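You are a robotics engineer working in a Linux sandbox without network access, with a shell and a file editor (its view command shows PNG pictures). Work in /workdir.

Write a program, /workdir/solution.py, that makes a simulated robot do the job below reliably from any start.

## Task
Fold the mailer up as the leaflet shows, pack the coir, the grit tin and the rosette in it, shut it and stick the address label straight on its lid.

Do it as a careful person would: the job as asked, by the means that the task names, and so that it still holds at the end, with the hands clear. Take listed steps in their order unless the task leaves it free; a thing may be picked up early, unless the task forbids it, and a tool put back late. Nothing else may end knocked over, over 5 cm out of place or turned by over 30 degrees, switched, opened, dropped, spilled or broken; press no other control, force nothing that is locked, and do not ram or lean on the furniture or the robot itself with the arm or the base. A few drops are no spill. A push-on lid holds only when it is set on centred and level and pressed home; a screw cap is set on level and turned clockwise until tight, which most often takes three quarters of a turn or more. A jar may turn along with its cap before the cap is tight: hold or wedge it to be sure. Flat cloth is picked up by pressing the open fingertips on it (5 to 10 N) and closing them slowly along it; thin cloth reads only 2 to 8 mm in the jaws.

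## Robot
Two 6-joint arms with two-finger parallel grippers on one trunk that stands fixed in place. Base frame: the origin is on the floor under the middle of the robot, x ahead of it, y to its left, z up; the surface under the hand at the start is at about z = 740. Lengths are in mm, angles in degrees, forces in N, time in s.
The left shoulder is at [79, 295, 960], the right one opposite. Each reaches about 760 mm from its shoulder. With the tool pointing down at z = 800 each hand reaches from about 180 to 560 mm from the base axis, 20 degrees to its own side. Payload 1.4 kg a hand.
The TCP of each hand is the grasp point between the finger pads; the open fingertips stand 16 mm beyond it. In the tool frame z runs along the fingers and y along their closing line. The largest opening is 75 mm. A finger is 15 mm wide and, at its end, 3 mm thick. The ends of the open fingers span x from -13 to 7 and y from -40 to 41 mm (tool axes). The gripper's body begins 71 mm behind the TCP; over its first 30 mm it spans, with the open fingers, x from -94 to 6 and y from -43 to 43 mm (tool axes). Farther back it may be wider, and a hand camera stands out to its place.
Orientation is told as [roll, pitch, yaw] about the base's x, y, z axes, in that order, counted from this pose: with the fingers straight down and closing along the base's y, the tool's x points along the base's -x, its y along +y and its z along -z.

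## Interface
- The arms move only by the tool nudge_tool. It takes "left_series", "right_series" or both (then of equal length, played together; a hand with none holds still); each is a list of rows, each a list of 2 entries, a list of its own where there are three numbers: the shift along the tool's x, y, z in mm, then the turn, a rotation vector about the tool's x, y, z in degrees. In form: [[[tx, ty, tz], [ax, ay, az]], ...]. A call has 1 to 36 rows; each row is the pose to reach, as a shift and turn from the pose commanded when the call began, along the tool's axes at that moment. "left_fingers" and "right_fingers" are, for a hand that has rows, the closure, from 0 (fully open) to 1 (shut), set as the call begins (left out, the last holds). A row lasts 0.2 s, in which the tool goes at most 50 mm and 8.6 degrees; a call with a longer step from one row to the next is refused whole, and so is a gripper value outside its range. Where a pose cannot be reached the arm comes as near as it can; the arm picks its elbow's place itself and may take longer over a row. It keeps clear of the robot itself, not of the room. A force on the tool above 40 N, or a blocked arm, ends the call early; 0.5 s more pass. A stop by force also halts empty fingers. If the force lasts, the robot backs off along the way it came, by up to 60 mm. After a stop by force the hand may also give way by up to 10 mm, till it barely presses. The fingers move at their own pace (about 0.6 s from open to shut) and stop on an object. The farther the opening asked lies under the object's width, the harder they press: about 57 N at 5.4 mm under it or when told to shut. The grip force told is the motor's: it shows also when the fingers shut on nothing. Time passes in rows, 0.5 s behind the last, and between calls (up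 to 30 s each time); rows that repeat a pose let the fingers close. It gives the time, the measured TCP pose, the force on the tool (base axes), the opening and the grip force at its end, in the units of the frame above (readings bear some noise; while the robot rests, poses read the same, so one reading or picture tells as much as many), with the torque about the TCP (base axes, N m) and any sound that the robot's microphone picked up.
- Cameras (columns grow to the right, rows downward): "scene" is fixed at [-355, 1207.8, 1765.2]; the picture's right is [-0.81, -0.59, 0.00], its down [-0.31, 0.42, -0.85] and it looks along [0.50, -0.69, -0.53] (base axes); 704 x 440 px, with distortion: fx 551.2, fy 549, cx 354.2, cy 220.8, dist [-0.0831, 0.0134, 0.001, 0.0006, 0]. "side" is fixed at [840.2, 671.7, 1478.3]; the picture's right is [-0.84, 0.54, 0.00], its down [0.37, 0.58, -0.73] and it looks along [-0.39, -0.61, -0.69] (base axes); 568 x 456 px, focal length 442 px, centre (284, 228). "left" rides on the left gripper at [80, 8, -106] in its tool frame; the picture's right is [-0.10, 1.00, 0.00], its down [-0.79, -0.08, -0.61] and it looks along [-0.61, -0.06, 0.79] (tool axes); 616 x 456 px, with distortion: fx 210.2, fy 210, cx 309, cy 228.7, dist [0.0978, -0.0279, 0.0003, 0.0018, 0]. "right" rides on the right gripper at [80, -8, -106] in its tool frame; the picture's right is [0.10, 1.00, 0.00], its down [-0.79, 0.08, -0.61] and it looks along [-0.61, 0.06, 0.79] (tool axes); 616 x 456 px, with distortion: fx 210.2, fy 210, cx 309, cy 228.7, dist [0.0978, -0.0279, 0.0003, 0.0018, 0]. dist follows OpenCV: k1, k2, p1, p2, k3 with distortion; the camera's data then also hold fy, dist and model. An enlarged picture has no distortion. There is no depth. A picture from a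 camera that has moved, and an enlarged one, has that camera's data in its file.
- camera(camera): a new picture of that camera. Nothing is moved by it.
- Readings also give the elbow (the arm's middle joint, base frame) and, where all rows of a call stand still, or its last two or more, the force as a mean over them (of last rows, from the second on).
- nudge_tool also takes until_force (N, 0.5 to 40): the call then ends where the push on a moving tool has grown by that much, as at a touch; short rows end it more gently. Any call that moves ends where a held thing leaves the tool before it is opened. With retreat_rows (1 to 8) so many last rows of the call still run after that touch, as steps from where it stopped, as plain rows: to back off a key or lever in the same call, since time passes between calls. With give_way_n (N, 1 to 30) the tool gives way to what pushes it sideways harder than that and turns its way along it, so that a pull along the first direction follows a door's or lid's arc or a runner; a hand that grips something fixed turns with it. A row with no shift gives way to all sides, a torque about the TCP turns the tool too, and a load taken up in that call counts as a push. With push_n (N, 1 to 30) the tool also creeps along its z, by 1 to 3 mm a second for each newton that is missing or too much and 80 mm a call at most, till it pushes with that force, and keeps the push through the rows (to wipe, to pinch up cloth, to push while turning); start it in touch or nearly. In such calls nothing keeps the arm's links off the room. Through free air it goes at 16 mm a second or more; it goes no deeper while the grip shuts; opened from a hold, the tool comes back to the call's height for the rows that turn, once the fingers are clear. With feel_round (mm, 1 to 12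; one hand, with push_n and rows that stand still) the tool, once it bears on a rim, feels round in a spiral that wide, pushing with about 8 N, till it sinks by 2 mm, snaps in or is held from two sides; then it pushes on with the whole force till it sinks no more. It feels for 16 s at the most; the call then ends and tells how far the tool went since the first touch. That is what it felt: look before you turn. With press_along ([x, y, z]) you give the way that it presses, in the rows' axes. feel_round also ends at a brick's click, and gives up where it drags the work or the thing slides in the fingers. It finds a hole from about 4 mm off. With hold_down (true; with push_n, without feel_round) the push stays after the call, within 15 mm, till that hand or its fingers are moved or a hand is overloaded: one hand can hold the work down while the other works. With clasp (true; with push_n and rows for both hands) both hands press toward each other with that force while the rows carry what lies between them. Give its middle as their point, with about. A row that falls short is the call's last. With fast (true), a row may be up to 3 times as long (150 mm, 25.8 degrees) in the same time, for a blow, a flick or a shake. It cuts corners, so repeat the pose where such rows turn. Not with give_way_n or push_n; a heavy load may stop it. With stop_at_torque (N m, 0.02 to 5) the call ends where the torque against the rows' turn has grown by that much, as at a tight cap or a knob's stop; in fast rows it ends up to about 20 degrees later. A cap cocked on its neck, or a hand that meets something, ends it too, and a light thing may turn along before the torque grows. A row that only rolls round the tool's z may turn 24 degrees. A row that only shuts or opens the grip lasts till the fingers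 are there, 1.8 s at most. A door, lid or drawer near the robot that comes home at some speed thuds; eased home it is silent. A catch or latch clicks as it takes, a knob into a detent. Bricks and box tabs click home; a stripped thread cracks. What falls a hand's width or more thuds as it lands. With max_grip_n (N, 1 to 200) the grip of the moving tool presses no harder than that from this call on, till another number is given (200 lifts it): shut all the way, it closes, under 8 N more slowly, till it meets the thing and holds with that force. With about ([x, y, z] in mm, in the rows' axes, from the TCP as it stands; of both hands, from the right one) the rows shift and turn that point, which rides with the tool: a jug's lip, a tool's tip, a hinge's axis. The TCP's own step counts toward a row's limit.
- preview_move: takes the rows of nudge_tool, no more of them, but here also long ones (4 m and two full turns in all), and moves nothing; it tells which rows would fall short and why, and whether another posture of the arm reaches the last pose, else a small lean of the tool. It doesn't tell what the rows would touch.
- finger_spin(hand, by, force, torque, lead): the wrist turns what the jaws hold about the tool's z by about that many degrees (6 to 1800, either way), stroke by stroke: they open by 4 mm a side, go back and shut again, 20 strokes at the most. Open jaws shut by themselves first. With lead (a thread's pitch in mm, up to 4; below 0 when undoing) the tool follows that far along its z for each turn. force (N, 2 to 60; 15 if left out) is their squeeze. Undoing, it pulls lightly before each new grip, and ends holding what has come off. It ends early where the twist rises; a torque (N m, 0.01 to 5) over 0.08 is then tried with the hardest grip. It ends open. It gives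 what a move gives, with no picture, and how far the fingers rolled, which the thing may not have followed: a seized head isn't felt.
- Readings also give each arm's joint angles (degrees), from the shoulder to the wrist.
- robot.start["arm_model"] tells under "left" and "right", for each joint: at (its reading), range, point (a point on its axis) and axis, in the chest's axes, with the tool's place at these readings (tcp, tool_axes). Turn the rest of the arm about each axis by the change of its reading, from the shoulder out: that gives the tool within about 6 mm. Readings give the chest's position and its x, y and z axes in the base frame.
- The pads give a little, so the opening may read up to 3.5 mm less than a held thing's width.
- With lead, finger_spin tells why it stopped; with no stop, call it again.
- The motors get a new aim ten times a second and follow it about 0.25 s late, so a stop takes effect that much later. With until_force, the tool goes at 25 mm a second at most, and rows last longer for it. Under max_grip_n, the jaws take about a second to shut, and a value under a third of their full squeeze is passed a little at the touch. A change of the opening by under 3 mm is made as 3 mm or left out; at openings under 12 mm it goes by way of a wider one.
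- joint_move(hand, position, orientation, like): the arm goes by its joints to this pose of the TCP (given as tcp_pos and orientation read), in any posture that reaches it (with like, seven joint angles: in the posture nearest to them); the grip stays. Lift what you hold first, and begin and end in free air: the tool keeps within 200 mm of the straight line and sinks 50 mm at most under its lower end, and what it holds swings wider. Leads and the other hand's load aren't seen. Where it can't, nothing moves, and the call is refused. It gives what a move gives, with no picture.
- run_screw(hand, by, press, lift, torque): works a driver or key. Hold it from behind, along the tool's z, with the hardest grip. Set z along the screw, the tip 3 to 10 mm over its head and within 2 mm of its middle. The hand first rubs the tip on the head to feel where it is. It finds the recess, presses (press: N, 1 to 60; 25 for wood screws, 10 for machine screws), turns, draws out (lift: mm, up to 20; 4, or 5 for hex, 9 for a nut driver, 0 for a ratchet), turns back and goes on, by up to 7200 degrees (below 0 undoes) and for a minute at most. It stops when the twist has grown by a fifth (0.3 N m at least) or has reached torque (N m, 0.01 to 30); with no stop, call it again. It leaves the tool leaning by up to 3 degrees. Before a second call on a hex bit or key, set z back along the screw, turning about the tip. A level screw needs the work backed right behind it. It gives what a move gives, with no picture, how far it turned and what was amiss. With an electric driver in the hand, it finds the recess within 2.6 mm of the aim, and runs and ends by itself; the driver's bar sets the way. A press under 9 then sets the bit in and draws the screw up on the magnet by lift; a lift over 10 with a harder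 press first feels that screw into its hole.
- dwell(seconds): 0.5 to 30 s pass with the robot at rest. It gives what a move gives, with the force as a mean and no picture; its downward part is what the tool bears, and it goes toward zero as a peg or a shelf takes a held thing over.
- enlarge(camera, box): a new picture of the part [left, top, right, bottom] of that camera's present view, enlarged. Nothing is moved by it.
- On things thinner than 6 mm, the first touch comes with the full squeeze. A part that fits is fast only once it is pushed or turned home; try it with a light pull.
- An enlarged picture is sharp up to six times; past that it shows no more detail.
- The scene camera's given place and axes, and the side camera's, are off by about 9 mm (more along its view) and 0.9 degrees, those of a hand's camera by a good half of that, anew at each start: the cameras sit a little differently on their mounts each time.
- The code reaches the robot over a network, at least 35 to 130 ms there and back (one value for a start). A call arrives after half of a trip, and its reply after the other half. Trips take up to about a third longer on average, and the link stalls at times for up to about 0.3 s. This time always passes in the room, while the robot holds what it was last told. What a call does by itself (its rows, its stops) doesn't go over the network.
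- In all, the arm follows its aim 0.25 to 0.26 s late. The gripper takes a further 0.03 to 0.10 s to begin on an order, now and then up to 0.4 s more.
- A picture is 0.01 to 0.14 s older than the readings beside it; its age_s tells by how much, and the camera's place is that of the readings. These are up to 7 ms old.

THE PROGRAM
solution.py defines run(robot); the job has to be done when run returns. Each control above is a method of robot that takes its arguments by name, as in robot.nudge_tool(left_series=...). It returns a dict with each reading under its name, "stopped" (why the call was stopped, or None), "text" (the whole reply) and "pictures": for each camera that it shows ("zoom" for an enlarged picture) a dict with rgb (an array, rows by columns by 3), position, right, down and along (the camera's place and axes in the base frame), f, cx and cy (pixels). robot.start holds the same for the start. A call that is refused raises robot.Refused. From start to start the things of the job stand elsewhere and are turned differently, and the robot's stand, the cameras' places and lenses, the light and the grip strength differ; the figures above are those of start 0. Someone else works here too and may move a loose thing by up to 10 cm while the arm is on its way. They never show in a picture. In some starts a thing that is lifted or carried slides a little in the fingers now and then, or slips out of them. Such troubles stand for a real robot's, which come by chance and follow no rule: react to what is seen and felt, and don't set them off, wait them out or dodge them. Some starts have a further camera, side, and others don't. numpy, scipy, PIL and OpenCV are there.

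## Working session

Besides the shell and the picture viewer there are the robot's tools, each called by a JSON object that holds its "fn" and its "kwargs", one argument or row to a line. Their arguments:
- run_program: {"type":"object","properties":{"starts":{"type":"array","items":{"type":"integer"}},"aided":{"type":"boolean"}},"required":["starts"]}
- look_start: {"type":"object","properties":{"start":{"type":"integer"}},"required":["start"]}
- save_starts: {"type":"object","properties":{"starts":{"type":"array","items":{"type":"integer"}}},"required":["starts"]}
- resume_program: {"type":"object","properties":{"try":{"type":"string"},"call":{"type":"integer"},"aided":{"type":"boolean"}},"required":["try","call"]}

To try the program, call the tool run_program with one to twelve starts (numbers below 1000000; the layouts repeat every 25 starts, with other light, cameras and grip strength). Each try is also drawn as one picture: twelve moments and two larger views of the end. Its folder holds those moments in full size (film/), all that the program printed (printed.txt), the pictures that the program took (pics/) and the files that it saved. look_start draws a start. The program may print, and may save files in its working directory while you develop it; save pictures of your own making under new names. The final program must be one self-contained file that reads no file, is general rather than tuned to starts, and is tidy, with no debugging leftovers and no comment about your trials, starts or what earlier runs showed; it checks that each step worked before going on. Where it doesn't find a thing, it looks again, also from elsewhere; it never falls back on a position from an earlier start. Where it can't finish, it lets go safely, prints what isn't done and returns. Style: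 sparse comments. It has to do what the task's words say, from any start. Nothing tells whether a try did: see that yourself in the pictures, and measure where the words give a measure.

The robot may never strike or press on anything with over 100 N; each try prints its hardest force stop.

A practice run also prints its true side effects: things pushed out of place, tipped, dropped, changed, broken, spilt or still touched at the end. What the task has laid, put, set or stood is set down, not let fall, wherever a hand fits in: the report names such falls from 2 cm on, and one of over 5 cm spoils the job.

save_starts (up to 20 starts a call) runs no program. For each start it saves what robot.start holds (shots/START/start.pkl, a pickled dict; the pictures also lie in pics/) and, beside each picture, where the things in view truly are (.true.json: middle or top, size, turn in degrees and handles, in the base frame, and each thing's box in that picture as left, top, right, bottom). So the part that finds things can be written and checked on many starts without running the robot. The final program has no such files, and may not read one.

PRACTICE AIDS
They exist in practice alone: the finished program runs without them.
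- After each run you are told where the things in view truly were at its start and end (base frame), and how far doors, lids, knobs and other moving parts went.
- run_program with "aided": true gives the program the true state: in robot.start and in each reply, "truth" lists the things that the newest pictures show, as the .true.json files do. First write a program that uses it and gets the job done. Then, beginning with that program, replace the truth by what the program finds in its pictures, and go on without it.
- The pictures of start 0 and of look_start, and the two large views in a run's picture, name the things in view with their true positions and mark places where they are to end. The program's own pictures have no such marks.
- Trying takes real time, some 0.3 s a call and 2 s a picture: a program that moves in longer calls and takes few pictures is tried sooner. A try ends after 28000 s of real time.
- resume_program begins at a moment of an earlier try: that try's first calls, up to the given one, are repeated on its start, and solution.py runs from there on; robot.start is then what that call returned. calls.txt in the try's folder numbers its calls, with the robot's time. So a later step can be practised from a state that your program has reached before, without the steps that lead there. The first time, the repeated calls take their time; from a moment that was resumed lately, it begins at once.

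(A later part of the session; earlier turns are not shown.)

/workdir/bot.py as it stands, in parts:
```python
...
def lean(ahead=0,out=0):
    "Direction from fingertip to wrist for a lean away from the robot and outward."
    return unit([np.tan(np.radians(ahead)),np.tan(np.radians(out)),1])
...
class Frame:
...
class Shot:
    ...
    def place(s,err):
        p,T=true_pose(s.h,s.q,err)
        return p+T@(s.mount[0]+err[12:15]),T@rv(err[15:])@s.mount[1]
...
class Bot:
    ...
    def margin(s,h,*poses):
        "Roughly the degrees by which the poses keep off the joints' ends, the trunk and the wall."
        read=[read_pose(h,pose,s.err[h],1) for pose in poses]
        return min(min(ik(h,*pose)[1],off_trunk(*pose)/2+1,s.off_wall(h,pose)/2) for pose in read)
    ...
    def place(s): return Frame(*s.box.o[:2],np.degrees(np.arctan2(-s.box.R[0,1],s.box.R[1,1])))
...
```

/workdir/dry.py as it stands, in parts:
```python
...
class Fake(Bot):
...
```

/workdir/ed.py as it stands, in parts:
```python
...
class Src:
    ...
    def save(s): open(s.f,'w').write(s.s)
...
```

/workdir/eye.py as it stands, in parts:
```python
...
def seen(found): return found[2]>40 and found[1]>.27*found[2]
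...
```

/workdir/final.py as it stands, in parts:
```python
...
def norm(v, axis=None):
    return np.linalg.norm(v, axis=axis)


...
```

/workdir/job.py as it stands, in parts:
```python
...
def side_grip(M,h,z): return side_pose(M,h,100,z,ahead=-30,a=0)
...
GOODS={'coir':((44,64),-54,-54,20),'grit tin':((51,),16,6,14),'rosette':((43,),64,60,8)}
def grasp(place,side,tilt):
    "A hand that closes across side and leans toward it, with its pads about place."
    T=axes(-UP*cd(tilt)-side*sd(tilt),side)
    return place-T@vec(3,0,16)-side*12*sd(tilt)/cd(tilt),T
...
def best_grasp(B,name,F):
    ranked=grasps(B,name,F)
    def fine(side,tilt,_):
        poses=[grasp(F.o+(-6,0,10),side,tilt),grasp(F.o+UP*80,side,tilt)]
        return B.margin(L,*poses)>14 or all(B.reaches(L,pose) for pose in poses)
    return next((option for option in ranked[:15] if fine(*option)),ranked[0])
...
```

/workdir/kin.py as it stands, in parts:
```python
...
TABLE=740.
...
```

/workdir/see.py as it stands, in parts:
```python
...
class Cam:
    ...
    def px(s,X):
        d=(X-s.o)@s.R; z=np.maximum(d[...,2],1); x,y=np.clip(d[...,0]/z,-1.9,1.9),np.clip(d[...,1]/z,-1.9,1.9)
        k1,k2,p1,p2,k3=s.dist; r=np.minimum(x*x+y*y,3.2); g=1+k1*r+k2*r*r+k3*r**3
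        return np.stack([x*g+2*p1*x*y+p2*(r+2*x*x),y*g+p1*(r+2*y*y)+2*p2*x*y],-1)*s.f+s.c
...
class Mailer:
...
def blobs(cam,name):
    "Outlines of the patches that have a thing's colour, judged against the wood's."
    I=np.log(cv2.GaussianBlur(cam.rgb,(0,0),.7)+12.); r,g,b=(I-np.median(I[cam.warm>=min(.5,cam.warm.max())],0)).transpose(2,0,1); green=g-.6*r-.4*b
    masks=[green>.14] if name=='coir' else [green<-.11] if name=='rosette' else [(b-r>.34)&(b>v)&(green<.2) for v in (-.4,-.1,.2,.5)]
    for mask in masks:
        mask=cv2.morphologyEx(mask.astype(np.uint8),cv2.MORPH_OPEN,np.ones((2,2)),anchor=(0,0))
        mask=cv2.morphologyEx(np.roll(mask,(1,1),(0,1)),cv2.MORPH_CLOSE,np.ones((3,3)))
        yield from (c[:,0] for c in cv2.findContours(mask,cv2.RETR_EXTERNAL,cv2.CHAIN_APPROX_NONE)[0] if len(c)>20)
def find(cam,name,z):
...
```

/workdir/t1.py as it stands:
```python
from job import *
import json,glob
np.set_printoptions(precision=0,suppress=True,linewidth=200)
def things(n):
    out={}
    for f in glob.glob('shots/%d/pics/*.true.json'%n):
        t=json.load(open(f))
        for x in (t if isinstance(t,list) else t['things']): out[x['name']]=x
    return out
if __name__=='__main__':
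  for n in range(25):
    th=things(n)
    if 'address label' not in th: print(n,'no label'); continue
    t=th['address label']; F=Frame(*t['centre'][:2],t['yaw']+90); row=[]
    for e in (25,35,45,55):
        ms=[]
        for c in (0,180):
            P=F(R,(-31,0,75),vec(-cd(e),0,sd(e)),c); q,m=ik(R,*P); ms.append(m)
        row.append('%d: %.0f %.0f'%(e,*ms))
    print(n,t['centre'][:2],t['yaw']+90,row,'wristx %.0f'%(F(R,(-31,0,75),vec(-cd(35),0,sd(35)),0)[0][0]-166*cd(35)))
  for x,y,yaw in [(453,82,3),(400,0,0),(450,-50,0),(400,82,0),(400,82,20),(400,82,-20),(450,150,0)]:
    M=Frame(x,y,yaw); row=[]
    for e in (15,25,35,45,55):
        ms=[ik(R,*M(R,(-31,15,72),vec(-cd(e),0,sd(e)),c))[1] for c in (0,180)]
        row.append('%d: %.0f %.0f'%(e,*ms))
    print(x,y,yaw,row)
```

```bash
cd /workdir && grep -h squeeze_wing runs/181_*/log.txt | cut -c1-130 | head -120
```

```text
517 squeeze_wing:433 trav L 69 196 152 F -7 -3 1 w59.9
518 squeeze_wing:433 go L 64 155 133 F 8 2 -2 w59.9
519 squeeze_wing:433 sett L 69 152 134 F -4 0 0 w59.9
520 squeeze_wing:433 go L 74 55 137 F -8 3 2 w59.9 lid=-16 Lwin=136
521 squeeze_wing:434 insi L 71 51 135 F 5 2 0 w42 Lwin=144
522 squeeze_wing:434 insi L 68 50 135 F 7 2 -2 w28.8 lid=-13 Lwin=151
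523 squeeze_wing:434 insi L 68 50 135 F 7 1 -1 w19 lid=-10 Lwin=160
524 squeeze_wing:437 insi L 69 58 134 F -1 -1 -2 w46.2 lid=-13 Lwin=140
525 squeeze_wing:437 leav L 72 178 156 F -7 -3 0 w46.2 Lwin=86
527 squeeze_wing:438 LOOK L q0.55 err -1 -1 r0.2 t0 lid=-14/-13 Lwin=89/86?
550 squeeze_wing:433 trav R 66 193 149 F -7 -3 1 w59.9
551 squeeze_wing:433 go R 65 152 130 F 7 2 -2 w59.9
552 squeeze_wing:433 sett R 66 151 132 F 0 0 -3 w59.9
553 squeeze_wing:433 sett R 66 151 133 F 3 1 -3 w59.9
554 squeeze_wing:433 go R 69 53 139 F -7 3 1 w59.9 lid=-14 Rwin=136
555 squeeze_wing:434 insi R 66 48 136 F 7 1 -2 w42 Rwin=144
556 squeeze_wing:434 insi R 62 49 136 F 7 1 -2 w29.1 lid=-10 Rwin=152
557 squeeze_wing:434 insi R 64 49 136 F 7 1 0 w19.3 lid=-8 Rwin=161
558 squeeze_wing:437 insi R 65 56 136 F 6 -2 -2 w46.5 lid=-11 Rwin=141
559 squeeze_wing:437 leav R 71 175 158 F -7 -1 1 w46.2 Rwin=86
561 squeeze_wing:438 LOOK R q0.54 err -1 1 r0.6 t0 lid=-13/-11? Rwin=88/86
459 squeeze_wing:433 trav L 62 195 149 F -6 -4 1 w59.8
460 squeeze_wing:433 go L 60 151 130 F 2 1 2 w59.8
461 squeeze_wing:433 sett L 63 150 132 F -4 -1 0 w59.8
462 squeeze_wing:433 sett L 60 150 131 F 6 1 -2 w59.8
463 squeeze_wing:433 go L 67 56 126 F -6 4 2 w59.8 lid=-4 Lwin=142
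464 squeeze_wing:434 insi L 63 51 125 F 4 2 0 w41.9 lid=-6 Lwin=146
465 squeeze_wing:434 insi L 61 51 125 F 6 1 0 w33.4 Lwin=150
466 squeeze_wing:434 insi L 60 51 125 F 6 0 0 w33.3
467 squeeze_wing:436 insi L 62 58 124 F -6 0 -1 w38.4 Lwin=145
468 squeeze_wing:436 insi L 60 58 124 F 4 -3 0 w33.1 lid=-4 Lwin=147
469 squeeze_wing:436 insi L 63 53 125 F -8 3 1 w38.2 lid=-6
470 squeeze_wing:436 insi L 61 52 125 F 6 1 2 w33.1 Lwin=150
471 squeeze_wing:436 insi L 63 65 125 F 0 -1 -1 w38.2 Lwin=141
472 squeeze_wing:436 insi L 59 65 125 F 6 -1 -1 w13.2 lid=1 Lwin=163
473 squeeze_wing:437 insi L 57 61 124 F -6 3 1 w46.2 Lwin=140
474 squeeze_wing:437 leav L 61 177 152 F 1 -2 -3 w46.2 Lwin=90
477 squeeze_wing:438 LOOK L q0.48 err 2 0 r-0.9 t0 lid=-4/-3 Lwin=93/90 Rtop=86/74 Rinn=92/105
504 squeeze_wing:433 trav R 55 191 148 F -7 -2 1 w60.4
505 squeeze_wing:433 go R 55 149 131 F 5 2 -2 w60.4
506 squeeze_wing:433 sett R 60 150 135 F -4 -2 -1 w60.4
507 squeeze_wing:433 sett R 60 151 134 F 2 -1 1 w60.4
508 squeeze_wing:433 go R 63 57 137 F -6 4 1 w60.4 lid=-5 Rwin=134
509 squeeze_wing:434 insi R 59 53 135 F 4 1 0 w42.8 Rwin=142
510 squeeze_wing:434 insi R 56 52 134 F 6 1 -2 w28.8 lid=-1 Rwin=150
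511 squeeze_wing:434 insi R 56 52 134 F 6 0 -2 w19.1 lid=2 Rwin=160
512 squeeze_wing:437 insi R 58 58 134 F 5 -2 -3 w46 lid=-2 Rwin=140
513 squeeze_wing:437 leav R 61 181 153 F -5 -2 0 w46 Rwin=86
515 squeeze_wing:438 LOOK R q0.52 err 0 0 r0.1 t0 lid=-4/-3 Rwin=88/86
392 squeeze_wing:433 trav L 73 194 152 F -6 -4 0 w60
393 squeeze_wing:433 go L 64 153 134 F 7 2 -2 w60
394 squeeze_wing:433 sett L 66 151 134 F -5 0 0 w60
395 squeeze_wing:433 go L 72 53 137 F -7 2 1 w60 lid=-16 Lwin=134
396 squeeze_wing:434 insi L 69 49 136 F 5 2 0 w42.4 Lwin=142
397 squeeze_wing:434 insi L 67 49 135 F 7 1 0 w29.2 lid=-11 Lwin=150
398 squeeze_wing:434 insi L 69 48 136 F 3 1 -1 w17.2 lid=-9 Lwin=163
399 squeeze_wing:437 insi L 70 57 134 F -4 0 -2 w46.4 lid=-13 Lwin=139
400 squeeze_wing:437 leav L 75 176 155 F -5 -3 0 w46.4 Lwin=88
402 squeeze_wing:438 LOOK L q0.47 err 0 -1 r0.3 t0 lid=-14/-13? Lwin=89/88
424 squeeze_wing:433 trav R 64 195 152 F -6 -3 1 w60 x=387
425 squeeze_wing:433 go R 63 151 133 F 7 0 -2 w60
426 squeeze_wing:433 sett R 64 150 134 F 1 2 -3 w60
427 squeeze_wing:433 go R 69 54 137 F -9 3 1 w60 lid=-12 Rwin=137
428 squeeze_wing:434 insi R 67 50 135 F 5 1 0 w42.4 Rwin=145
429 squeeze_wing:434 insi R 63 49 134 F 7 0 -2 w28.8 lid=-8 Rwin=152
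430 squeeze_wing:434 insi R 63 49 134 F 7 0 -2 w18.8 lid=-6 Rwin=161
431 squeeze_wing:437 insi R 66 55 134 F 4 -3 -2 w45.6 lid=-10 Rwin=143
432 squeeze_wing:437 leav R 72 179 155 F -5 -2 0 w45.6 Rwin=87
434 squeeze_wing:438 LOOK R q0.50 err -2 0 r0.4 t0 lid=-10/-9 Rwin=88/87
352 squeeze_wing:433 trav L 74 194 151 F -7 -3 0 w60
353 squeeze_wing:433 go L 69 153 131 F 6 2 -1 w60
354 squeeze_wing:433 sett L 69 152 133 F 4 1 -2 w60
355 squeeze_wing:433 sett L 69 151 135 F 5 3 -2 w60
356 squeeze_wing:433 go L 71 55 139 F -7 4 1 w60 lid=-15 Lwin=137
357 squeeze_wing:434 insi L 67 50 137 F 6 2 -1 w42 Lwin=145
358 squeeze_wing:434 insi L 66 49 138 F 5 1 0 w29.1 lid=-12 Lwin=152
359 squeeze_wing:434 insi L 65 49 138 F 3 1 -1 w19.2 lid=-9 Lwin=161
360 squeeze_wing:437 insi L 66 57 136 F 0 -2 -3 w46.2 lid=-12 Lwin=141
361 squeeze_wing:437 leav L 73 178 156 F -6 -2 0 w46.2 Lwin=86
363 squeeze_wing:438 LOOK L q0.47 err 0 0 r-0.1 t0 lid=-14/-12? Lwin=89/86 Rtop=88/82
385 squeeze_wing:433 trav R 69 193 151 F -8 -4 0 w59.7
386 squeeze_wing:433 go R 65 149 132 F 7 2 -2 w59.7
387 squeeze_wing:433 sett R 68 151 133 F -2 0 -2 w59.7
388 squeeze_wing:433 sett R 68 151 134 F 7 0 -3 w59.7
389 squeeze_wing:433 go R 68 56 137 F -8 3 0 w59.7 lid=-12 Rwin=136
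390 squeeze_wing:434 insi R 65 51 134 F 4 1 -1 w41.7 Rwin=143
391 squeeze_wing:434 insi R 63 50 134 F 7 1 -2 w28.8 lid=-10 Rwin=151
392 squeeze_wing:434 insi R 64 50 135 F 7 0 -2 w18.9 lid=-7 Rwin=160
393 squeeze_wing:437 insi R 66 57 134 F 7 -3 -2 w46.2 lid=-11 Rwin=140
394 squeeze_wing:437 leav R 70 176 155 F -6 -2 1 w45.9 Rwin=86
396 squeeze_wing:438 LOOK R q0.51 err -1 -1 r0.5 t0 lid=-13/-11? Lbe=82/90 Ltop=87/80 Linn=93/100 Rwin=87/86
383 squeeze_wing:433 trav L 66 195 152 F -6 -3 0 w60.3
384 squeeze_wing:433 go L 62 154 132 F 7 3 -2 w60.3
385 squeeze_wing:433 sett L 65 150 133 F -2 0 -2 w60.3
386 squeeze_wing:433 sett L 65 150 134 F 5 3 -3 w60.3
387 squeeze_wing:433 go L 70 51 138 F -7 3 1 w60.6 lid=-13 Lwin=137
388 squeeze_wing:434 insi L 68 46 136 F 5 1 0 w42.6 Lwin=145
389 squeeze_wing:434 insi L 65 45 136 F 7 1 -2 w28.8 lid=-11 Lwin=152
390 squeeze_wing:434 insi L 66 45 137 F 0 2 -4 w19.2 tuck=-3 Lwin=161
391 squeeze_wing:437 insi L 65 54 134 F 5 -1 0 w46.2 tuck=-1 Lwin=140
392 squeeze_wing:437 leav L 69 171 155 F -5 -3 1 w46.2 Lwin=87
395 squeeze_wing:438 LOOK L q0.49 err -2 -1 r-0.0 t0 lid=-13/-11 Lwin=86/87
417 squeeze_wing:433 trav R 62 191 149 F -7 -3 0 w59.7
418 squeeze_wing:433 go R 60 150 129 F 6 1 -2 w59.7
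419 squeeze_wing:433 sett R 65 150 133 F -2 0 -2 w59.7
420 squeeze_wing:433 sett R 64 149 135 F 6 1 -1 w59.7
421 squeeze_wing:433 go R 64 50 138 F -7 3 1 w59.7 lid=-13 Rwin=133
422 squeeze_wing:434 insi R 61 45 136 F 6 1 -1 w42 tuck=2 Rwin=142
423 squeeze_wing:434 insi R 61 44 136 F 8 1 -2 w27.9 lid=-8 tuck=-1 Rwin=153
424 squeeze_wing:434 insi R 62 45 136 F 8 0 -3 w18.3 Rwin=162
425 squeeze_wing:437 insi R 62 54 134 F 3 -2 -2 w46.2 Rwin=140
426 squeeze_wing:437 leav R 67 174 157 F -6 -2 0 w46.2 Rwin=86
428 squeeze_wing:438 LOOK R q0.50 err -1 1 r0.2 t0 lid=-12/-10? Rwin=85/86
386 squeeze_wing:433 trav L 70 193 151 F -6 -3 0 w59.5
387 squeeze_wing:433 go L 66 153 130 F 4 2 -1 w59.5
388 squeeze_wing:433 sett L 67 151 133 F 8 3 -2 w59.5
389 squeeze_wing:433 sett L 66 150 134 F 6 3 -2 w59.5
390 squeeze_wing:433 go L 70 50 138 F -7 3 1 w59.5 lid=-13 Lwin=140
391 squeeze_wing:434 insi L 66 45 136 F 7 1 -2 w41.8 Lwin=147
392 squeeze_wing:434 insi L 64 45 136 F 2 -1 0 w33.5 Lwin=150 yaw=3
```

```bash
cd /workdir && for f in runs/181_*/log.txt; do grep -q "squeeze_wing:436" $f && { echo $f; grep -A12 -B4 -m1 "squeeze_wing:436" $f | cut -c1-130; }; done; cat mont.py
```

```text
runs/181_start36/log.txt
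463 squeeze_wing:433 go L 67 56 126 F -6 4 2 w59.8 lid=-4 Lwin=142
464 squeeze_wing:434 insi L 63 51 125 F 4 2 0 w41.9 lid=-6 Lwin=146
465 squeeze_wing:434 insi L 61 51 125 F 6 1 0 w33.4 Lwin=150
466 squeeze_wing:434 insi L 60 51 125 F 6 0 0 w33.3
467 squeeze_wing:436 insi L 62 58 124 F -6 0 -1 w38.4 Lwin=145
468 squeeze_wing:436 insi L 60 58 124 F 4 -3 0 w33.1 lid=-4 Lwin=147
469 squeeze_wing:436 insi L 63 53 125 F -8 3 1 w38.2 lid=-6
470 squeeze_wing:436 insi L 61 52 125 F 6 1 2 w33.1 Lwin=150
471 squeeze_wing:436 insi L 63 65 125 F 0 -1 -1 w38.2 Lwin=141
472 squeeze_wing:436 insi L 59 65 125 F 6 -1 -1 w13.2 lid=1 Lwin=163
473 squeeze_wing:437 insi L 57 61 124 F -6 3 1 w46.2 Lwin=140
474 squeeze_wing:437 leav L 61 177 152 F 1 -2 -3 w46.2 Lwin=90
475 approach:74 trav L -49 209 173 F 6 0 0 w0 lid=-3 x=389
476 approach:74 trav L -49 216 172 F 4 -3 0 w0
477 squeeze_wing:438 LOOK L q0.48 err 2 0 r-0.9 t0 lid=-4/-3 Lwin=93/90 Rtop=86/74 Rinn=92/105
478 leave_front:419 jaws R -69 64 45 F -1 1 1 w29.5
479 leave_front:419 shif R -78 101 152 F 0 -1 -3 w29.5
runs/181_start80/log.txt
390 squeeze_wing:433 go L 70 50 138 F -7 3 1 w59.5 lid=-13 Lwin=140
391 squeeze_wing:434 insi L 66 45 136 F 7 1 -2 w41.8 Lwin=147
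392 squeeze_wing:434 insi L 64 45 136 F 2 -1 0 w33.5 Lwin=150 yaw=3
393 squeeze_wing:434 insi L 64 45 136 F 2 -2 0 w33.5
394 squeeze_wing:436 insi L 68 52 139 F -8 -1 1 w38.8 Lwin=146
395 squeeze_wing:436 insi L 66 51 137 F 6 -1 -1 w18 lid=-7 Lwin=162
396 squeeze_wing:437 insi L 67 53 138 F -8 1 1 w46 lid=-10 Lwin=145
397 squeeze_wing:437 leav L 72 173 156 F -5 -2 0 w46 Lwin=90
398 approach:74 trav L -54 212 173 F 6 1 2 w0
399 squeeze_wing:438 LOOK L q0.46 err -1 -1 r-0.9 t0 lid=-12/-10? Lwin=93/90 Rinn=92/98
400 leave_front:419 jaws R -69 63 44 F -3 2 1 w30.5
401 leave_front:419 shif R -76 97 153 F -1 -1 -3 w30.5
402 leave_front:419 trav R -57 217 170 F -1 0 0 w30.5
403 approach:74 trav L -81 55 122 F 0 1 3 w30
404 hold_front:416 LOOK L q0.44 err -1 -3 r-0.7 t0 Lbe=82/90
405 hold_front:416 go L -64 54 48 F -1 0 3 w30
406 hold_front:416 sett L -63 54 47 F 0 1 3 w30
import sys,glob,pickle
from PIL import Image
from see import *
ims=[]
for a in sys.argv[1:]:
    if '_' in a: d=a; continue
    ims.append(Image.fromarray(pickle.load(open(sorted(glob.glob('runs/%s/looks/%03d*.pkl'%(d,int(a))))[0],'rb'))[1]))
c=2 if len(ims)<=4 else 3; w=616 if c==2 else 510; h=w*456//616
W=Image.new('RGB',(w*c,h*((len(ims)+c-1)//c)))
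for j,i in enumerate(ims): W.paste(i.resize((w,h),Image.LANCZOS),((j%c)*w,(j//c)*h))
W.save('v/a.png')
```

```bash
cd /workdir && cat > t56.py <<'E'
import pickle,sys,numpy as np,cv2
from see import *
from PIL import Image
def load(f):
    name,rgb,o,R_,f_,c,dist,t=pickle.load(open(f,'rb'))
    cam=Cam(dict(rgb=rgb,position=o,right=R_[:,0],down=R_[:,1],along=R_[:,2],f=f_[0],fy=f_[1],cx=c[0],cy=c[1],dist=dist))
    return name,cam,t
if __name__=='__main__':
    ims=[]
    for n in sys.argv[2:]:
        name,cam,t=load('runs/%s/looks/%s.pkl'%(sys.argv[1],n))
        u=cam.px(t).astype(int); print(n,t,u,[(round(m,1),v.round()) for m,v in find(cam,name,TABLE+9)],[cv2.contourArea(cv2.convexHull(b)) for b in blobs(cam,name)])
        P=cv2.copyMakeBorder(cam.rgb,100,100,100,100,0); crop=P[u[1]+30:u[1]+170,u[0]+30:u[0]+170]
        ims.append(cv2.resize(crop,None,fx=2.5,fy=2.5,interpolation=cv2.INTER_CUBIC))
    while len(ims)%3: ims.append(ims[0]*0)
    Image.fromarray(np.vstack([np.hstack(ims[i:i+3]) for i in range(0,len(ims),3)])).save('v/a.png')
E
python3 t56.py 181_start79 304r 319r 321r 323r 331r 338r; grep -n "rosette" runs/181_start79/log.txt | tail -2
```

```text
304r [411.40686744 448.62038979 766.        ] [300 173] [(np.float64(2.3), array([414., 452.,   2.]))] [1655.0]
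319r [425.66240463 441.0851619  765.        ] [344 112] [] [615.5]
321r [425.66240463 441.0851619  765.        ] [345 241] [] [249.0]
323r [425.66240463 441.0851619  765.        ] [427  87] [(np.float64(5.1), array([430., 437.,   4.]))] [1017.0]
331r [425.66240463 441.0851619  765.        ] [417 242] [(np.float64(4.9), array([426., 439.,  15.]))] [327.0]
338r [425.66240463 441.0851619  765.        ] [309 183] [] [1040.0]
793:759 SPY rosette None
794:FAILED pack not packed: rosette
```

View /workdir/v/a.png

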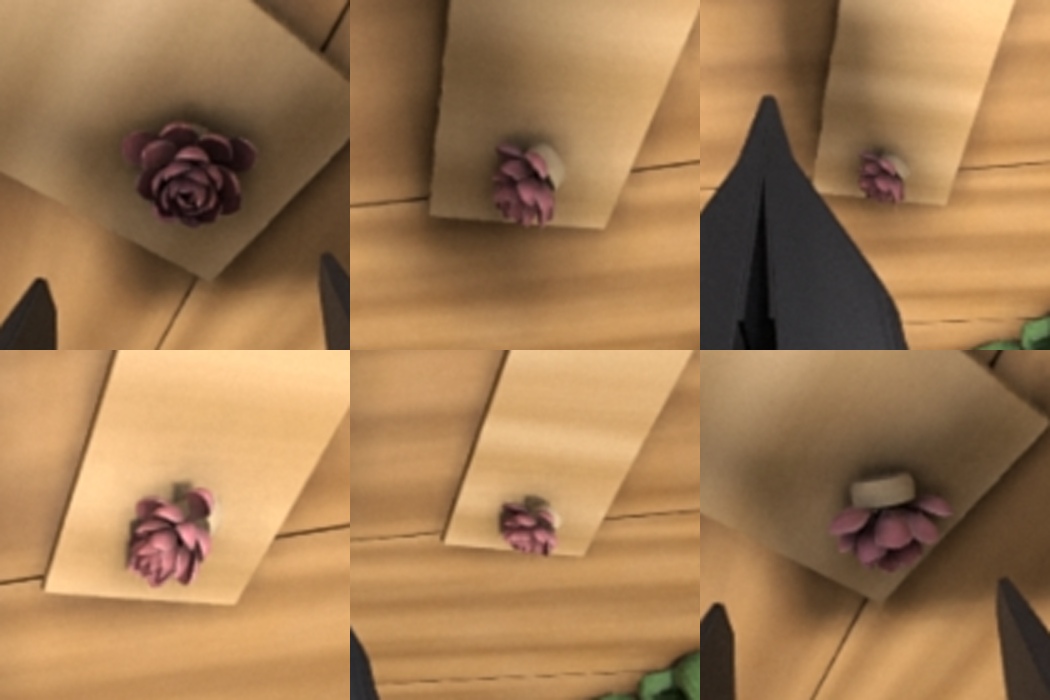

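```bash
cd /workdir && grep -H "left the tool" runs/1[67]*/log.txt runs/18*/log.txt | grep -E "fetch|put|aside|approach|carry" | cut -c1-170 | tail -20; ls runs | grep -c start; for d in runs/1[678]*_start*; do grep -q "== fold_flaps" $d/log.txt 2>/dev/null && echo -n x; done | wc -c; cat runs/181_start79/printed.txt | head -30; cat bs
```

```text
runs/180_start69/log.txt:331 approach:72 trav L -5 112 108 F -4 2 -1 w22.8 !! heard: thud !! stopped in row 6 (left hand): the held thing left the tool; the commanded pos
runs/181_start79/log.txt:311 fetch:362 go L 17 439 69 F 0 1 0 w19.4 !! stopped in row 5 (left hand): the held thing left the tool; the commanded pose is now the measured 
248
36
#!/bin/bash
n=${1:-$(ls /workdir/runs | tail -1 | cut -c1-3)}
for d in /workdir/runs/${n}_*; do echo "## $(basename $d) $(grep '^==' $d/log.txt | tail -1) stops:$(grep -c 'passed its limit' $d/log.txt) short:$(grep -c 'short by' $d/log.txt)"; grep -A1 "FAILED" $d/log.txt | cut -c1-330; grep -A30 Traceback $d/printed.txt | tail -4; done
```

```bash
cd /workdir && cat t52.py; W=170 ./sg 181_start99 pack | sed -n 38,70p
```

```text
from dry import *
import t1
for n in range(25):
    th=t1.things(n); B=Fake(Mailer((404,10,740),np.eye(3)),L,th); out=''
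    for name in GOODS:
        F=B.seen[name]; side,tilt,w=best_grasp(B,name,F); poses=[grasp(F.o+UP*z,side,tilt) for z in (10,80)]
        out+=' | %s %.0f,%.0f y%.0f: s%.0f t%d w%d m%.0f tr%.0f cam%.0f'%(name[:4],*F.o[:2],F.yaw,np.degrees(np.arctan2(side[1],side[0])),tilt,w,B.margin(L,*poses),off_trunk(*poses[0]),np.degrees(np.arctan2(poses[0][1][1,0],poses[0][1][0,0])))
    print(n,out)
351 approach:74 trav L -43 79 107 F 2 -1 1 w41.8 back=90
352 put:369 LOOK R q0.11 err 58 26 r-3.6 t82 Ltop=87/81 Linn=91/98
353 look:63 go R -119 194 169 F 0 0 0 w30.3
354 look:63 trav R -114 192 170 F -5 1 -2 w30.3
355 put:369 LOOK R q0.11 err 58 18 r-3.4 t82 Ltop=87/81 Linn=91/98
356 look:63 go R -114 192 170 F -2 0 0 w30.3
357 look:63 trav R -136 190 192 F 3 0 -2 w30.3
358 put:369 LOOK R q0.14 err 58 23 r-3.4 t82 Ltop=87/81 Linn=91/98
359 look:63 go R -137 190 193 F 2 0 -1 w30.3
360 look:63 trav R -161 188 218 F 4 2 0 w30.3
361 rise:376 go L -43 81 107 F 0 0 0 w41.8
362 aside:366 trav L -50 290 110 F 2 -1 -2 w41.8
363 carry:382 trav L 110 240 87 F -12 4 0 w41.8 lid=-11
364 carry:382 go L 107 241 18 F -1 0 3 w41.8
the mailer is not to be seen as it should be
365 pack:406 jaws L 105 241 15 F -1 0 0 w53.6
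366 rise:376 go L 110 241 100 F 2 0 -3 w53.6
367 aside:366 trav L -51 290 109 F 6 -2 0 w53.6
368 approach:74 trav L -61 44 137 F -4 5 0 w0
369 unpacked:386 LOOK L q0.14 err 59 22 r-3.6 t82 Linn=91/98
370 look:63 go L -59 42 142 F 1 0 -4 w0
371 look:63 trav L -85 241 168 F 6 -1 0 w0
372 unpacked:386 LOOK L q0.12 err 59 31 r-4.2 t82 Ltop=87/81 Linn=91/98
373 look:63 go L -86 241 169 F 3 0 0 w0
374 look:63 trav L -109 243 194 F 6 -1 1 w0
375 unpacked:386 LOOK L q0.12 err 58 20 r-7.5 t82 Ltop=87/81 Linn=91/98
376 look:63 go L -110 243 194 F 2 0 0 w0
377 look:63 trav L -136 244 219 F 1 0 -2 w0
FAILED pack the mailer is not to be seen as it should be
  ALL front 89 | back 90 | lid -11 | left front ear 90 | left back ear 90 | left outer 90 | left top 81 | left inner 98 | right front ear 90 | right back ear 90 | right w
380 release:597 go L -136 250 254 F -1 -1 -4 w0
381 release:595 jaws R -164 187 219 F 4 1 1 w58.5
382 release:597 go R -163 190 253 F -2 -1 -3 w58.5
```

```bash
cd /workdir && cat dry.py; W=170 ./sg 181_start99 pack | sed -n 26,38p; cat > t57.py <<'E'
from dry import *
import t1
def gap(B,pose):
    p,T=pose
    return norm(np.maximum(abs((HAND@T.T+p-B.place.o)@B.place.R-(85,0,150))-(25,154,70),0),1).min()
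for n in range(25):
    th=t1.things(n); B=Fake(Mailer((404,10,740),np.eye(3)),L,th); out=''
    for name in GOODS:
        F=B.seen[name]; side,tilt,w=best_grasp(B,name,F); poses=[grasp(F.o+UP*z,side,tilt) for z in (10,80)]
        a=grasp(B.place.o+B.place.R@(-20,270,110),B.place.R[:,1],14); b=poses[1]
        def between(k):
            P,_,T=fk(L,ik(L,*a)[0]*(1-k)+ik(L,*b)[0]*k); return a[0]+(b[0]-a[0])*k,T
        out+=' | %s %.0f,%.0f s%.0f t%d m%.0f gap %.0f %.0f path %.0f'%(name[:4],*F.o[:2],np.degrees(np.arctan2(side[1],side[0])),tilt,B.margin(L,*poses),*[gap(B,p) for p in poses],min(gap(B,between(k)) for k in np.linspace(0,1,11)))
    print(n,out)
E
python3 t57.py
```

```text
"dry run of stages: IK margins by line for given places"
import sys, job, eye, bot, dev, t1, collections, model
from job import *
class Fake(Bot):
    clicks=property(lambda s:len(s.rows),lambda s,v:None)
    def __init__(s,box,first,th=None):
        s.err={h:np.zeros(18) for h in SG}; s.cmd={h:parked(h) for h in SG}; s.pressed={}; s.packed=set(); s.wall=-900; s.stop=None; s.box=box; s.first=first; s.rows=[]; s.both=[]; s.w={L:0,R:0}
        s.last={L+'_moment':[-9,0,0],R+'_moment':[9,0,0]}; th=th or t1.things(13)
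        s.seen={k:Frame(*th[n]['centre'][:2],th[n]['yaw']+90*(k=='label')) for k,n in zip(FOOT,('coir','grit tin','rosette','address label'))}
    def pose(s,h): return s.cmd[h]
    def force(s,h): return vec(0,0,30)
    def width(s,h): return 70 if sys._getframe(1).f_code.co_name=='pry' else 9 if sys._getframe(1).f_code.co_name in("seat","stroke","palm") else 50
    def feel(s,h,force=8): s.cmd[h]=lifted(s.cmd[h],-8)
    def reaches(s,h,pose): return True
    def judge_thing(s,*a): pass
    def pic(s,*a): pass
    def sabotage(s,h): return False
    def sabotage_lid(s): return False
    keep_label=pic
    def send(s,rows,jaws=None,**k):
        f=sys._getframe(1)
        while not f.f_code.co_filename.endswith('job.py'): f=f.f_back
        s.w.update(jaws or {})
        for i in range(len(next(iter(rows.values())))): s.both.append(('%s:%d'%(f.f_code.co_name,f.f_lineno),*[rows[h][i] if h in rows else s.cmd[h] for h in SG],dict(s.w)))
        for h,w in rows.items(): s.cmd[h]=w[-1]; s.rows+=[('%s:%d%s'%(f.f_code.co_name,f.f_lineno,h[0].upper()),h,p,s.w[h],s.box.copy()) for p in w]
        return True
def nolook(B,h,*a,**k):
    if B.box.A['back']>95 and B.box.A['front']>80: B.box.A['back']=90
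    return B.place
job.look=eye.look=nolook; job.glance=lambda *a,**k:True
job.holding=lambda *a:True; STAGES=[f for fs in STEPS.values() for f in fs]
job.front_edge=lambda *a:50
job.need=lambda *a:None
job.scout=lambda *a:None; job.held_label=lambda *a:np.zeros(3); job.spy=lambda *a,**k:None; Fake.shot=lambda s,h:type("S",(),{"view":lambda s,e:None})()
def close_in(B,h,name,pose,jaws): B.travel({h:pose(B.seen[name])},{h:jaws}); return B.seen[name]
job.close_in=close_in
def unpacked(B,real=job.unpacked):
    B.shot=lambda h:type('S',(),{'view':lambda s,e:None})(); job.spy=lambda *a,**k:B.place; job.blobs=lambda *a:[]; real(B); return []
job.unpacked=unpacked
def costed(M): M.cost=0; return M
def dry(first,place,stages=None,things=None):
    if things is None: job.spot=lambda B,x,*a,**k:costed(Frame(x,*place))
    B=Fake(Mailer((380,place[0],740),rv(UP*place[1])),first); B.things=things
    for f in stages or STAGES[1:]: f(B)
    return B
def worst(B,lim=4):
    W={}
    for tag,h,p,w,box in B.rows:
        q,m=ik(h,*p); j=np.minimum(q-LIMITS[:,0],LIMITS[:,1]-q)
        if off_trunk(*p)<0 and off_trunk(*p)<W.get(tag+'T',(0,))[0]: W[tag+'T']=off_trunk(*p),''
        if m<W.get(tag,(lim,))[0]: W[tag]=m,'J%d'%(j.argmin()+1) if j.min()<=m+1e-6 else 'far'
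    return ' '.join('%s %.0f%s'%(t,*v) for t,v in W.items())
def arms(B,lim=25):
    W={}
    for tag,pl,pr,w in B.both[::2]: W[tag]=min(W.get(tag,999),model.arms(pl,pr))
    return ' '.join('%s[%d]'%kv for kv in W.items() if kv[1]<lim)
def hands(B,lim=25):
    W={}
    for tag,pl,pr,w in B.both[::2]:
        if norm(pl[0]-pr[0])<330: W[tag]=min(W.get(tag,(999,)),model.hands(pl,w[L],pr,w[R]))
    return ' '.join('%s[%d %s]'%(k,*v) for k,v in W.items() if v[0]<lim)
def room_gaps(B,th,lim=12):
    "the hands' gaps to the feeder, the goods and the table"
    t=th['address label']; F=Frame(*t['centre'][:2],t['yaw']+90).moved(37.7); t=th['grit tin']; G=Frame(*t['centre'][:2],t['yaw']); W={}; packed=False
    for tag,h,p,w,box in B.rows[::2]:
        P,names=model.skin(10*round(w/10)); X=P@p[1].T+p[0]; f=tag.split(':')[0]; packed|=f=='put'
        for k,M,size in (('feeder',F,(60,59,77)),('board',G,(50,130,9)),('goods',G,(30,112,42))):
            if k!='feeder' and f=='fetch' or k=='goods' and packed: continue
            d=abs((X-M.o)@M.R)-size; d=norm(np.maximum(d,0),1)+np.minimum(d.max(1),0); i=d.argmin()
            if k=='feeder' and f=='peel' and names[i][:3] in ('tip','fin'): continue
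            W[tag]=min(W.get(tag,(999,)),(round(d[i]),k+'/'+names[i]))
        far=np.array([n[:3] not in ('tip','fin') for n in names]); W[tag]=min(W[tag] if tag in W else (999,),(round(X[far,2].min()-740),'table'))
    return ' '.join('%s[%d %s]'%(k,*v) for k,v in W.items() if v[0]<lim)
if __name__=='__main__':
    B=dry(L,(40,0)); print(worst(B)); print(arms(B,40)); print(hands(B,35))
339 SPY rosette err [ 1.1 -1.7]  [544.0, 249.0, 766.0] 0
340 fetch:359 go L 150 241 46 F -10 2 0 w67 x=399 y=-8 yaw=3 tilt=30
341 fetch:359 sett L 150 242 46 F -7 2 2 w67
342 fetch:359 sett L 152 243 45 F -10 1 1 w67
343 fetch:359 go L 122 243 17 F -3 1 2 w67 x=428 tilt=65
344 fetch:359 feel L 105 242 10 F -5 1 3 w66.6 x=450 y=-5 tilt=82
345 fetch:359 feel L 105 241 10 F -3 0 6 w66.6
346 fetch:361 go L 105 242 11 F -2 0 4 w66.6
347 fetch:361 jaws L 108 243 11 F -5 1 2 w41.8
348 fetch:362 go L 108 242 66 F 2 -1 -3 w41.8
349 aside:366 trav L -52 290 103 F 6 -1 1 w41.8
350 aside:366 trav L -48 289 108 F 2 0 -4 w41.8
351 approach:74 trav L -43 79 107 F 2 -1 1 w41.8 back=90
0  | coir 541,293 s160 t20 m38 gap 89 89 path 30 | grit 570,373 s150 t14 m8 gap 167 167 path 49 | rose 600,451 s180 t26 m12 gap 249 249 path 51
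1  | coir 345,336 s-102 t20 m42 gap 129 129 path 51 | grit 428,317 s135 t14 m49 gap 66 66 path 49 | rose 509,298 s120 t8 m30 gap 35 35 path 31
2  | coir 327,424 s-142 t20 m23 gap 248 248 path 51 | grit 380,358 s135 t14 m50 gap 120 120 path 51 | rose 431,291 s120 t8 m42 gap 35 37 path 37
3  | coir 546,377 s-99 t20 m20 gap 81 81 path 49 | grit 462,390 s150 t14 m45 gap 149 149 path 51 | rose 380,404 s120 t8 m43 gap 159 160 path 51
4  | coir 260,475 s-102 t20 m25 gap 272 272 path 51 | grit 343,457 s135 t14 m45 gap 225 225 path 51 | rose 424,438 s120 t8 m37 gap 177 177 path 51
5  | coir 320,235 s-179 t20 m13 gap 76 76 path 47 | grit 318,320 s105 t14 m37 gap 121 121 path 51 | rose 318,403 s120 t8 m41 gap 188 190 path 51
6  | coir 531,401 s151 t20 m34 gap 176 176 path 51 | grit 490,326 s150 t14 m44 gap 89 89 path 47 | rose 449,254 s165 t8 m42 gap 28 28 path 10
7  | coir 435,462 s-81 t20 m39 gap 164 164 path 51 | grit 351,448 s135 t14 m47 gap 214 214 path 51 | rose 268,436 s120 t8 m30 gap 242 243 path 51
8  | coir 586,349 s-112 t26 m11 gap 56 56 path 42 | grit 502,363 s150 t14 m41 gap 127 127 path 50 | rose 420,379 s120 t8 m41 gap 121 121 path 51
9  | coir 228,423 s115 t20 m8 gap 269 269 path 51 | grit 305,459 s135 t14 m41 gap 245 245 path 51 | rose 381,493 s135 t8 m40 gap 240 240 path 51
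10  | coir 519,324 s-105 t20 m33 gap 24 24 path 24 | grit 437,347 s150 t14 m50 gap 106 106 path 51 | rose 357,370 s120 t8 m46 gap 140 142 path 51
11  | coir 444,429 s-90 t20 m41 gap 130 130 path 51 | grit 359,429 s135 t14 m47 gap 193 193 path 51 | rose 275,430 s120 t8 m32 gap 233 235 path 51
12  | coir 550,373 s87 t20 m8 gap 138 138 path 49 | grit 465,378 s150 t14 m45 gap 137 137 path 51 | rose 382,385 s120 t8 m44 gap 141 142 path 51
13  | coir 368,440 s103 t20 m13 gap 218 218 path 51 | grit 451,459 s150 t14 m42 gap 218 218 path 51 | rose 533,477 s90 t8 m10 gap 221 223 path 51
14  | coir 369,458 s-83 t20 m47 gap 172 172 path 51 | grit 453,468 s165 t14 m44 gap 242 242 path 51 | rose 536,477 s90 t8 m9 gap 221 223 path 51
15  | coir 482,425 s97 t20 m16 gap 184 184 path 51 | grit 398,415 s150 t14 m50 gap 174 174 path 51 | rose 315,407 s120 t8 m40 gap 193 195 path 51
16  | coir 275,333 s115 t20 m19 gap 170 170 path 51 | grit 351,370 s120 t14 m46 gap 153 153 path 51 | rose 427,404 s120 t8 m39 gap 143 143 path 51
17  | coir 224,290 s103 t20 m6 gap 194 194 path 51 | grit 307,309 s105 t14 m34 gap 122 122 path 51 | rose 388,325 s120 t8 m45 gap 86 87 path 51
18  | coir 231,365 s97 t20 m9 gap 226 226 path 51 | grit 315,376 s120 t14 m36 gap 176 176 path 51 | rose 398,384 s120 t8 m43 gap 134 134 path 51
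19  | coir 369,307 s98 t20 m32 gap 88 88 path 51 | grit 453,318 s150 t14 m49 gap 77 77 path 48 | rose 536,328 s90 t8 m21 gap 72 74 path 42
20  | coir 516,445 s168 t20 m38 gap 233 233 path 51 | grit 498,362 s150 t14 m41 gap 125 125 path 50 | rose 479,280 s150 t8 m38 gap 41 41 path 21
21  | coir 463,429 s139 t20 m45 gap 185 185 path 51 | grit 407,365 s135 t14 m49 gap 117 117 path 51 | rose 351,303 s105 t8 m47 gap 79 79 path 51
22  | coir 506,367 s91 t20 m18 gap 129 129 path 50 | grit 421,365 s135 t14 m47 gap 114 114 path 51 | rose 337,365 s120 t8 m45 gap 146 147 path 51
23  | coir 313,474 s-122 t20 m31 gap 274 274 path 51 | grit 385,429 s150 t14 m50 gap 190 190 path 51 | rose 455,385 s120 t8 m36 gap 122 122 path 51
24  | coir 708,210 s167 t44 m4 gap 78 69 path 0 | grit 625,229 s165 t26 m9 gap 64 70 path 1 | rose 544,249 s120 t8 m14 gap 28 28 path 0
```

```bash
cd /workdir && cat > t58.py <<'E'
from dry import *
for x in (380,404):
  for y,yaw in ((10,0),(-15,0),(-35,0),(-50,0),(-35,-10),(-35,10),(-50,-10)):
    M=Frame(x,y,yaw); B=Fake(Mailer(M.o,M.R),L); out=''
    for name,(w,land,b,tilt) in GOODS.items():
        for t in (tilt,tilt+6):
            P=lambda b,z: grasp(M.o+M.R@(0,b,z),M.R[:,1],t)
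            out+=' %s t%d %.0f'%(name[:4],t,B.margin(L,P(land,105),P(land-12,12),P(b,115)))
    print(x,y,yaw,out,'| grips',[round(B.margin(h,side_grip(M,h,30),side_grip(M,h,100))) for h in SG],'front',round(B.margin(R,M(R,(-63,66,45),lean(0,23),0),M(R,(-80,66,120),lean(0,23),0))),'view',round(B.margin(L,M(L,(-15,20,135),lean(-15,5)))))
E
python3 t58.py
```

```text
380 10 0  coir t20 34 coir t26 43 grit t14 35 grit t20 41 rose t8 33 rose t14 38 | grips [32, 32] front 50 view 42
380 -15 0  coir t20 26 coir t26 35 grit t14 33 grit t20 40 rose t8 31 rose t14 37 | grips [32, 32] front 50 view 40
380 -35 0  coir t20 19 coir t26 29 grit t14 30 grit t20 38 rose t8 29 rose t14 35 | grips [32, 32] front 48 view 38
380 -50 0  coir t20 13 coir t26 23 grit t14 25 grit t20 34 rose t8 28 rose t14 34 | grips [32, 32] front 46 view 36
380 -35 -10  coir t20 20 coir t26 28 grit t14 28 grit t20 34 rose t8 27 rose t14 32 | grips [40, 23] front 45 view 39
380 -35 10  coir t20 18 coir t26 29 grit t14 31 grit t20 41 rose t8 31 rose t14 38 | grips [23, 40] front 45 view 36
380 -50 -10  coir t20 14 coir t26 23 grit t14 24 grit t20 31 rose t8 25 rose t14 31 | grips [40, 23] front 43 view 37
404 10 0  coir t20 26 coir t26 34 grit t14 32 grit t20 38 rose t8 30 rose t14 35 | grips [44, 44] front 50 view 40
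404 -15 0  coir t20 18 coir t26 27 grit t14 28 grit t20 36 rose t8 28 rose t14 34 | grips [44, 44] front 49 view 38
404 -35 0  coir t20 11 coir t26 20 grit t14 22 grit t20 30 rose t8 26 rose t14 32 | grips [44, 44] front 49 view 36
404 -50 0  coir t20 6 coir t26 15 grit t14 17 grit t20 26 rose t8 24 rose t14 31 | grips [44, 44] front 48 view 34
404 -35 -10  coir t20 12 coir t26 20 grit t14 20 grit t20 27 rose t8 23 rose t14 28 | grips [50, 35] front 50 view 36
404 -35 10  coir t20 10 coir t26 21 grit t14 23 grit t20 33 rose t8 28 rose t14 36 | grips [35, 50] front 43 view 34
404 -50 -10  coir t20 7 coir t26 15 grit t14 15 grit t20 23 rose t8 21 rose t14 27 | grips [50, 35] front 48 view 33
```

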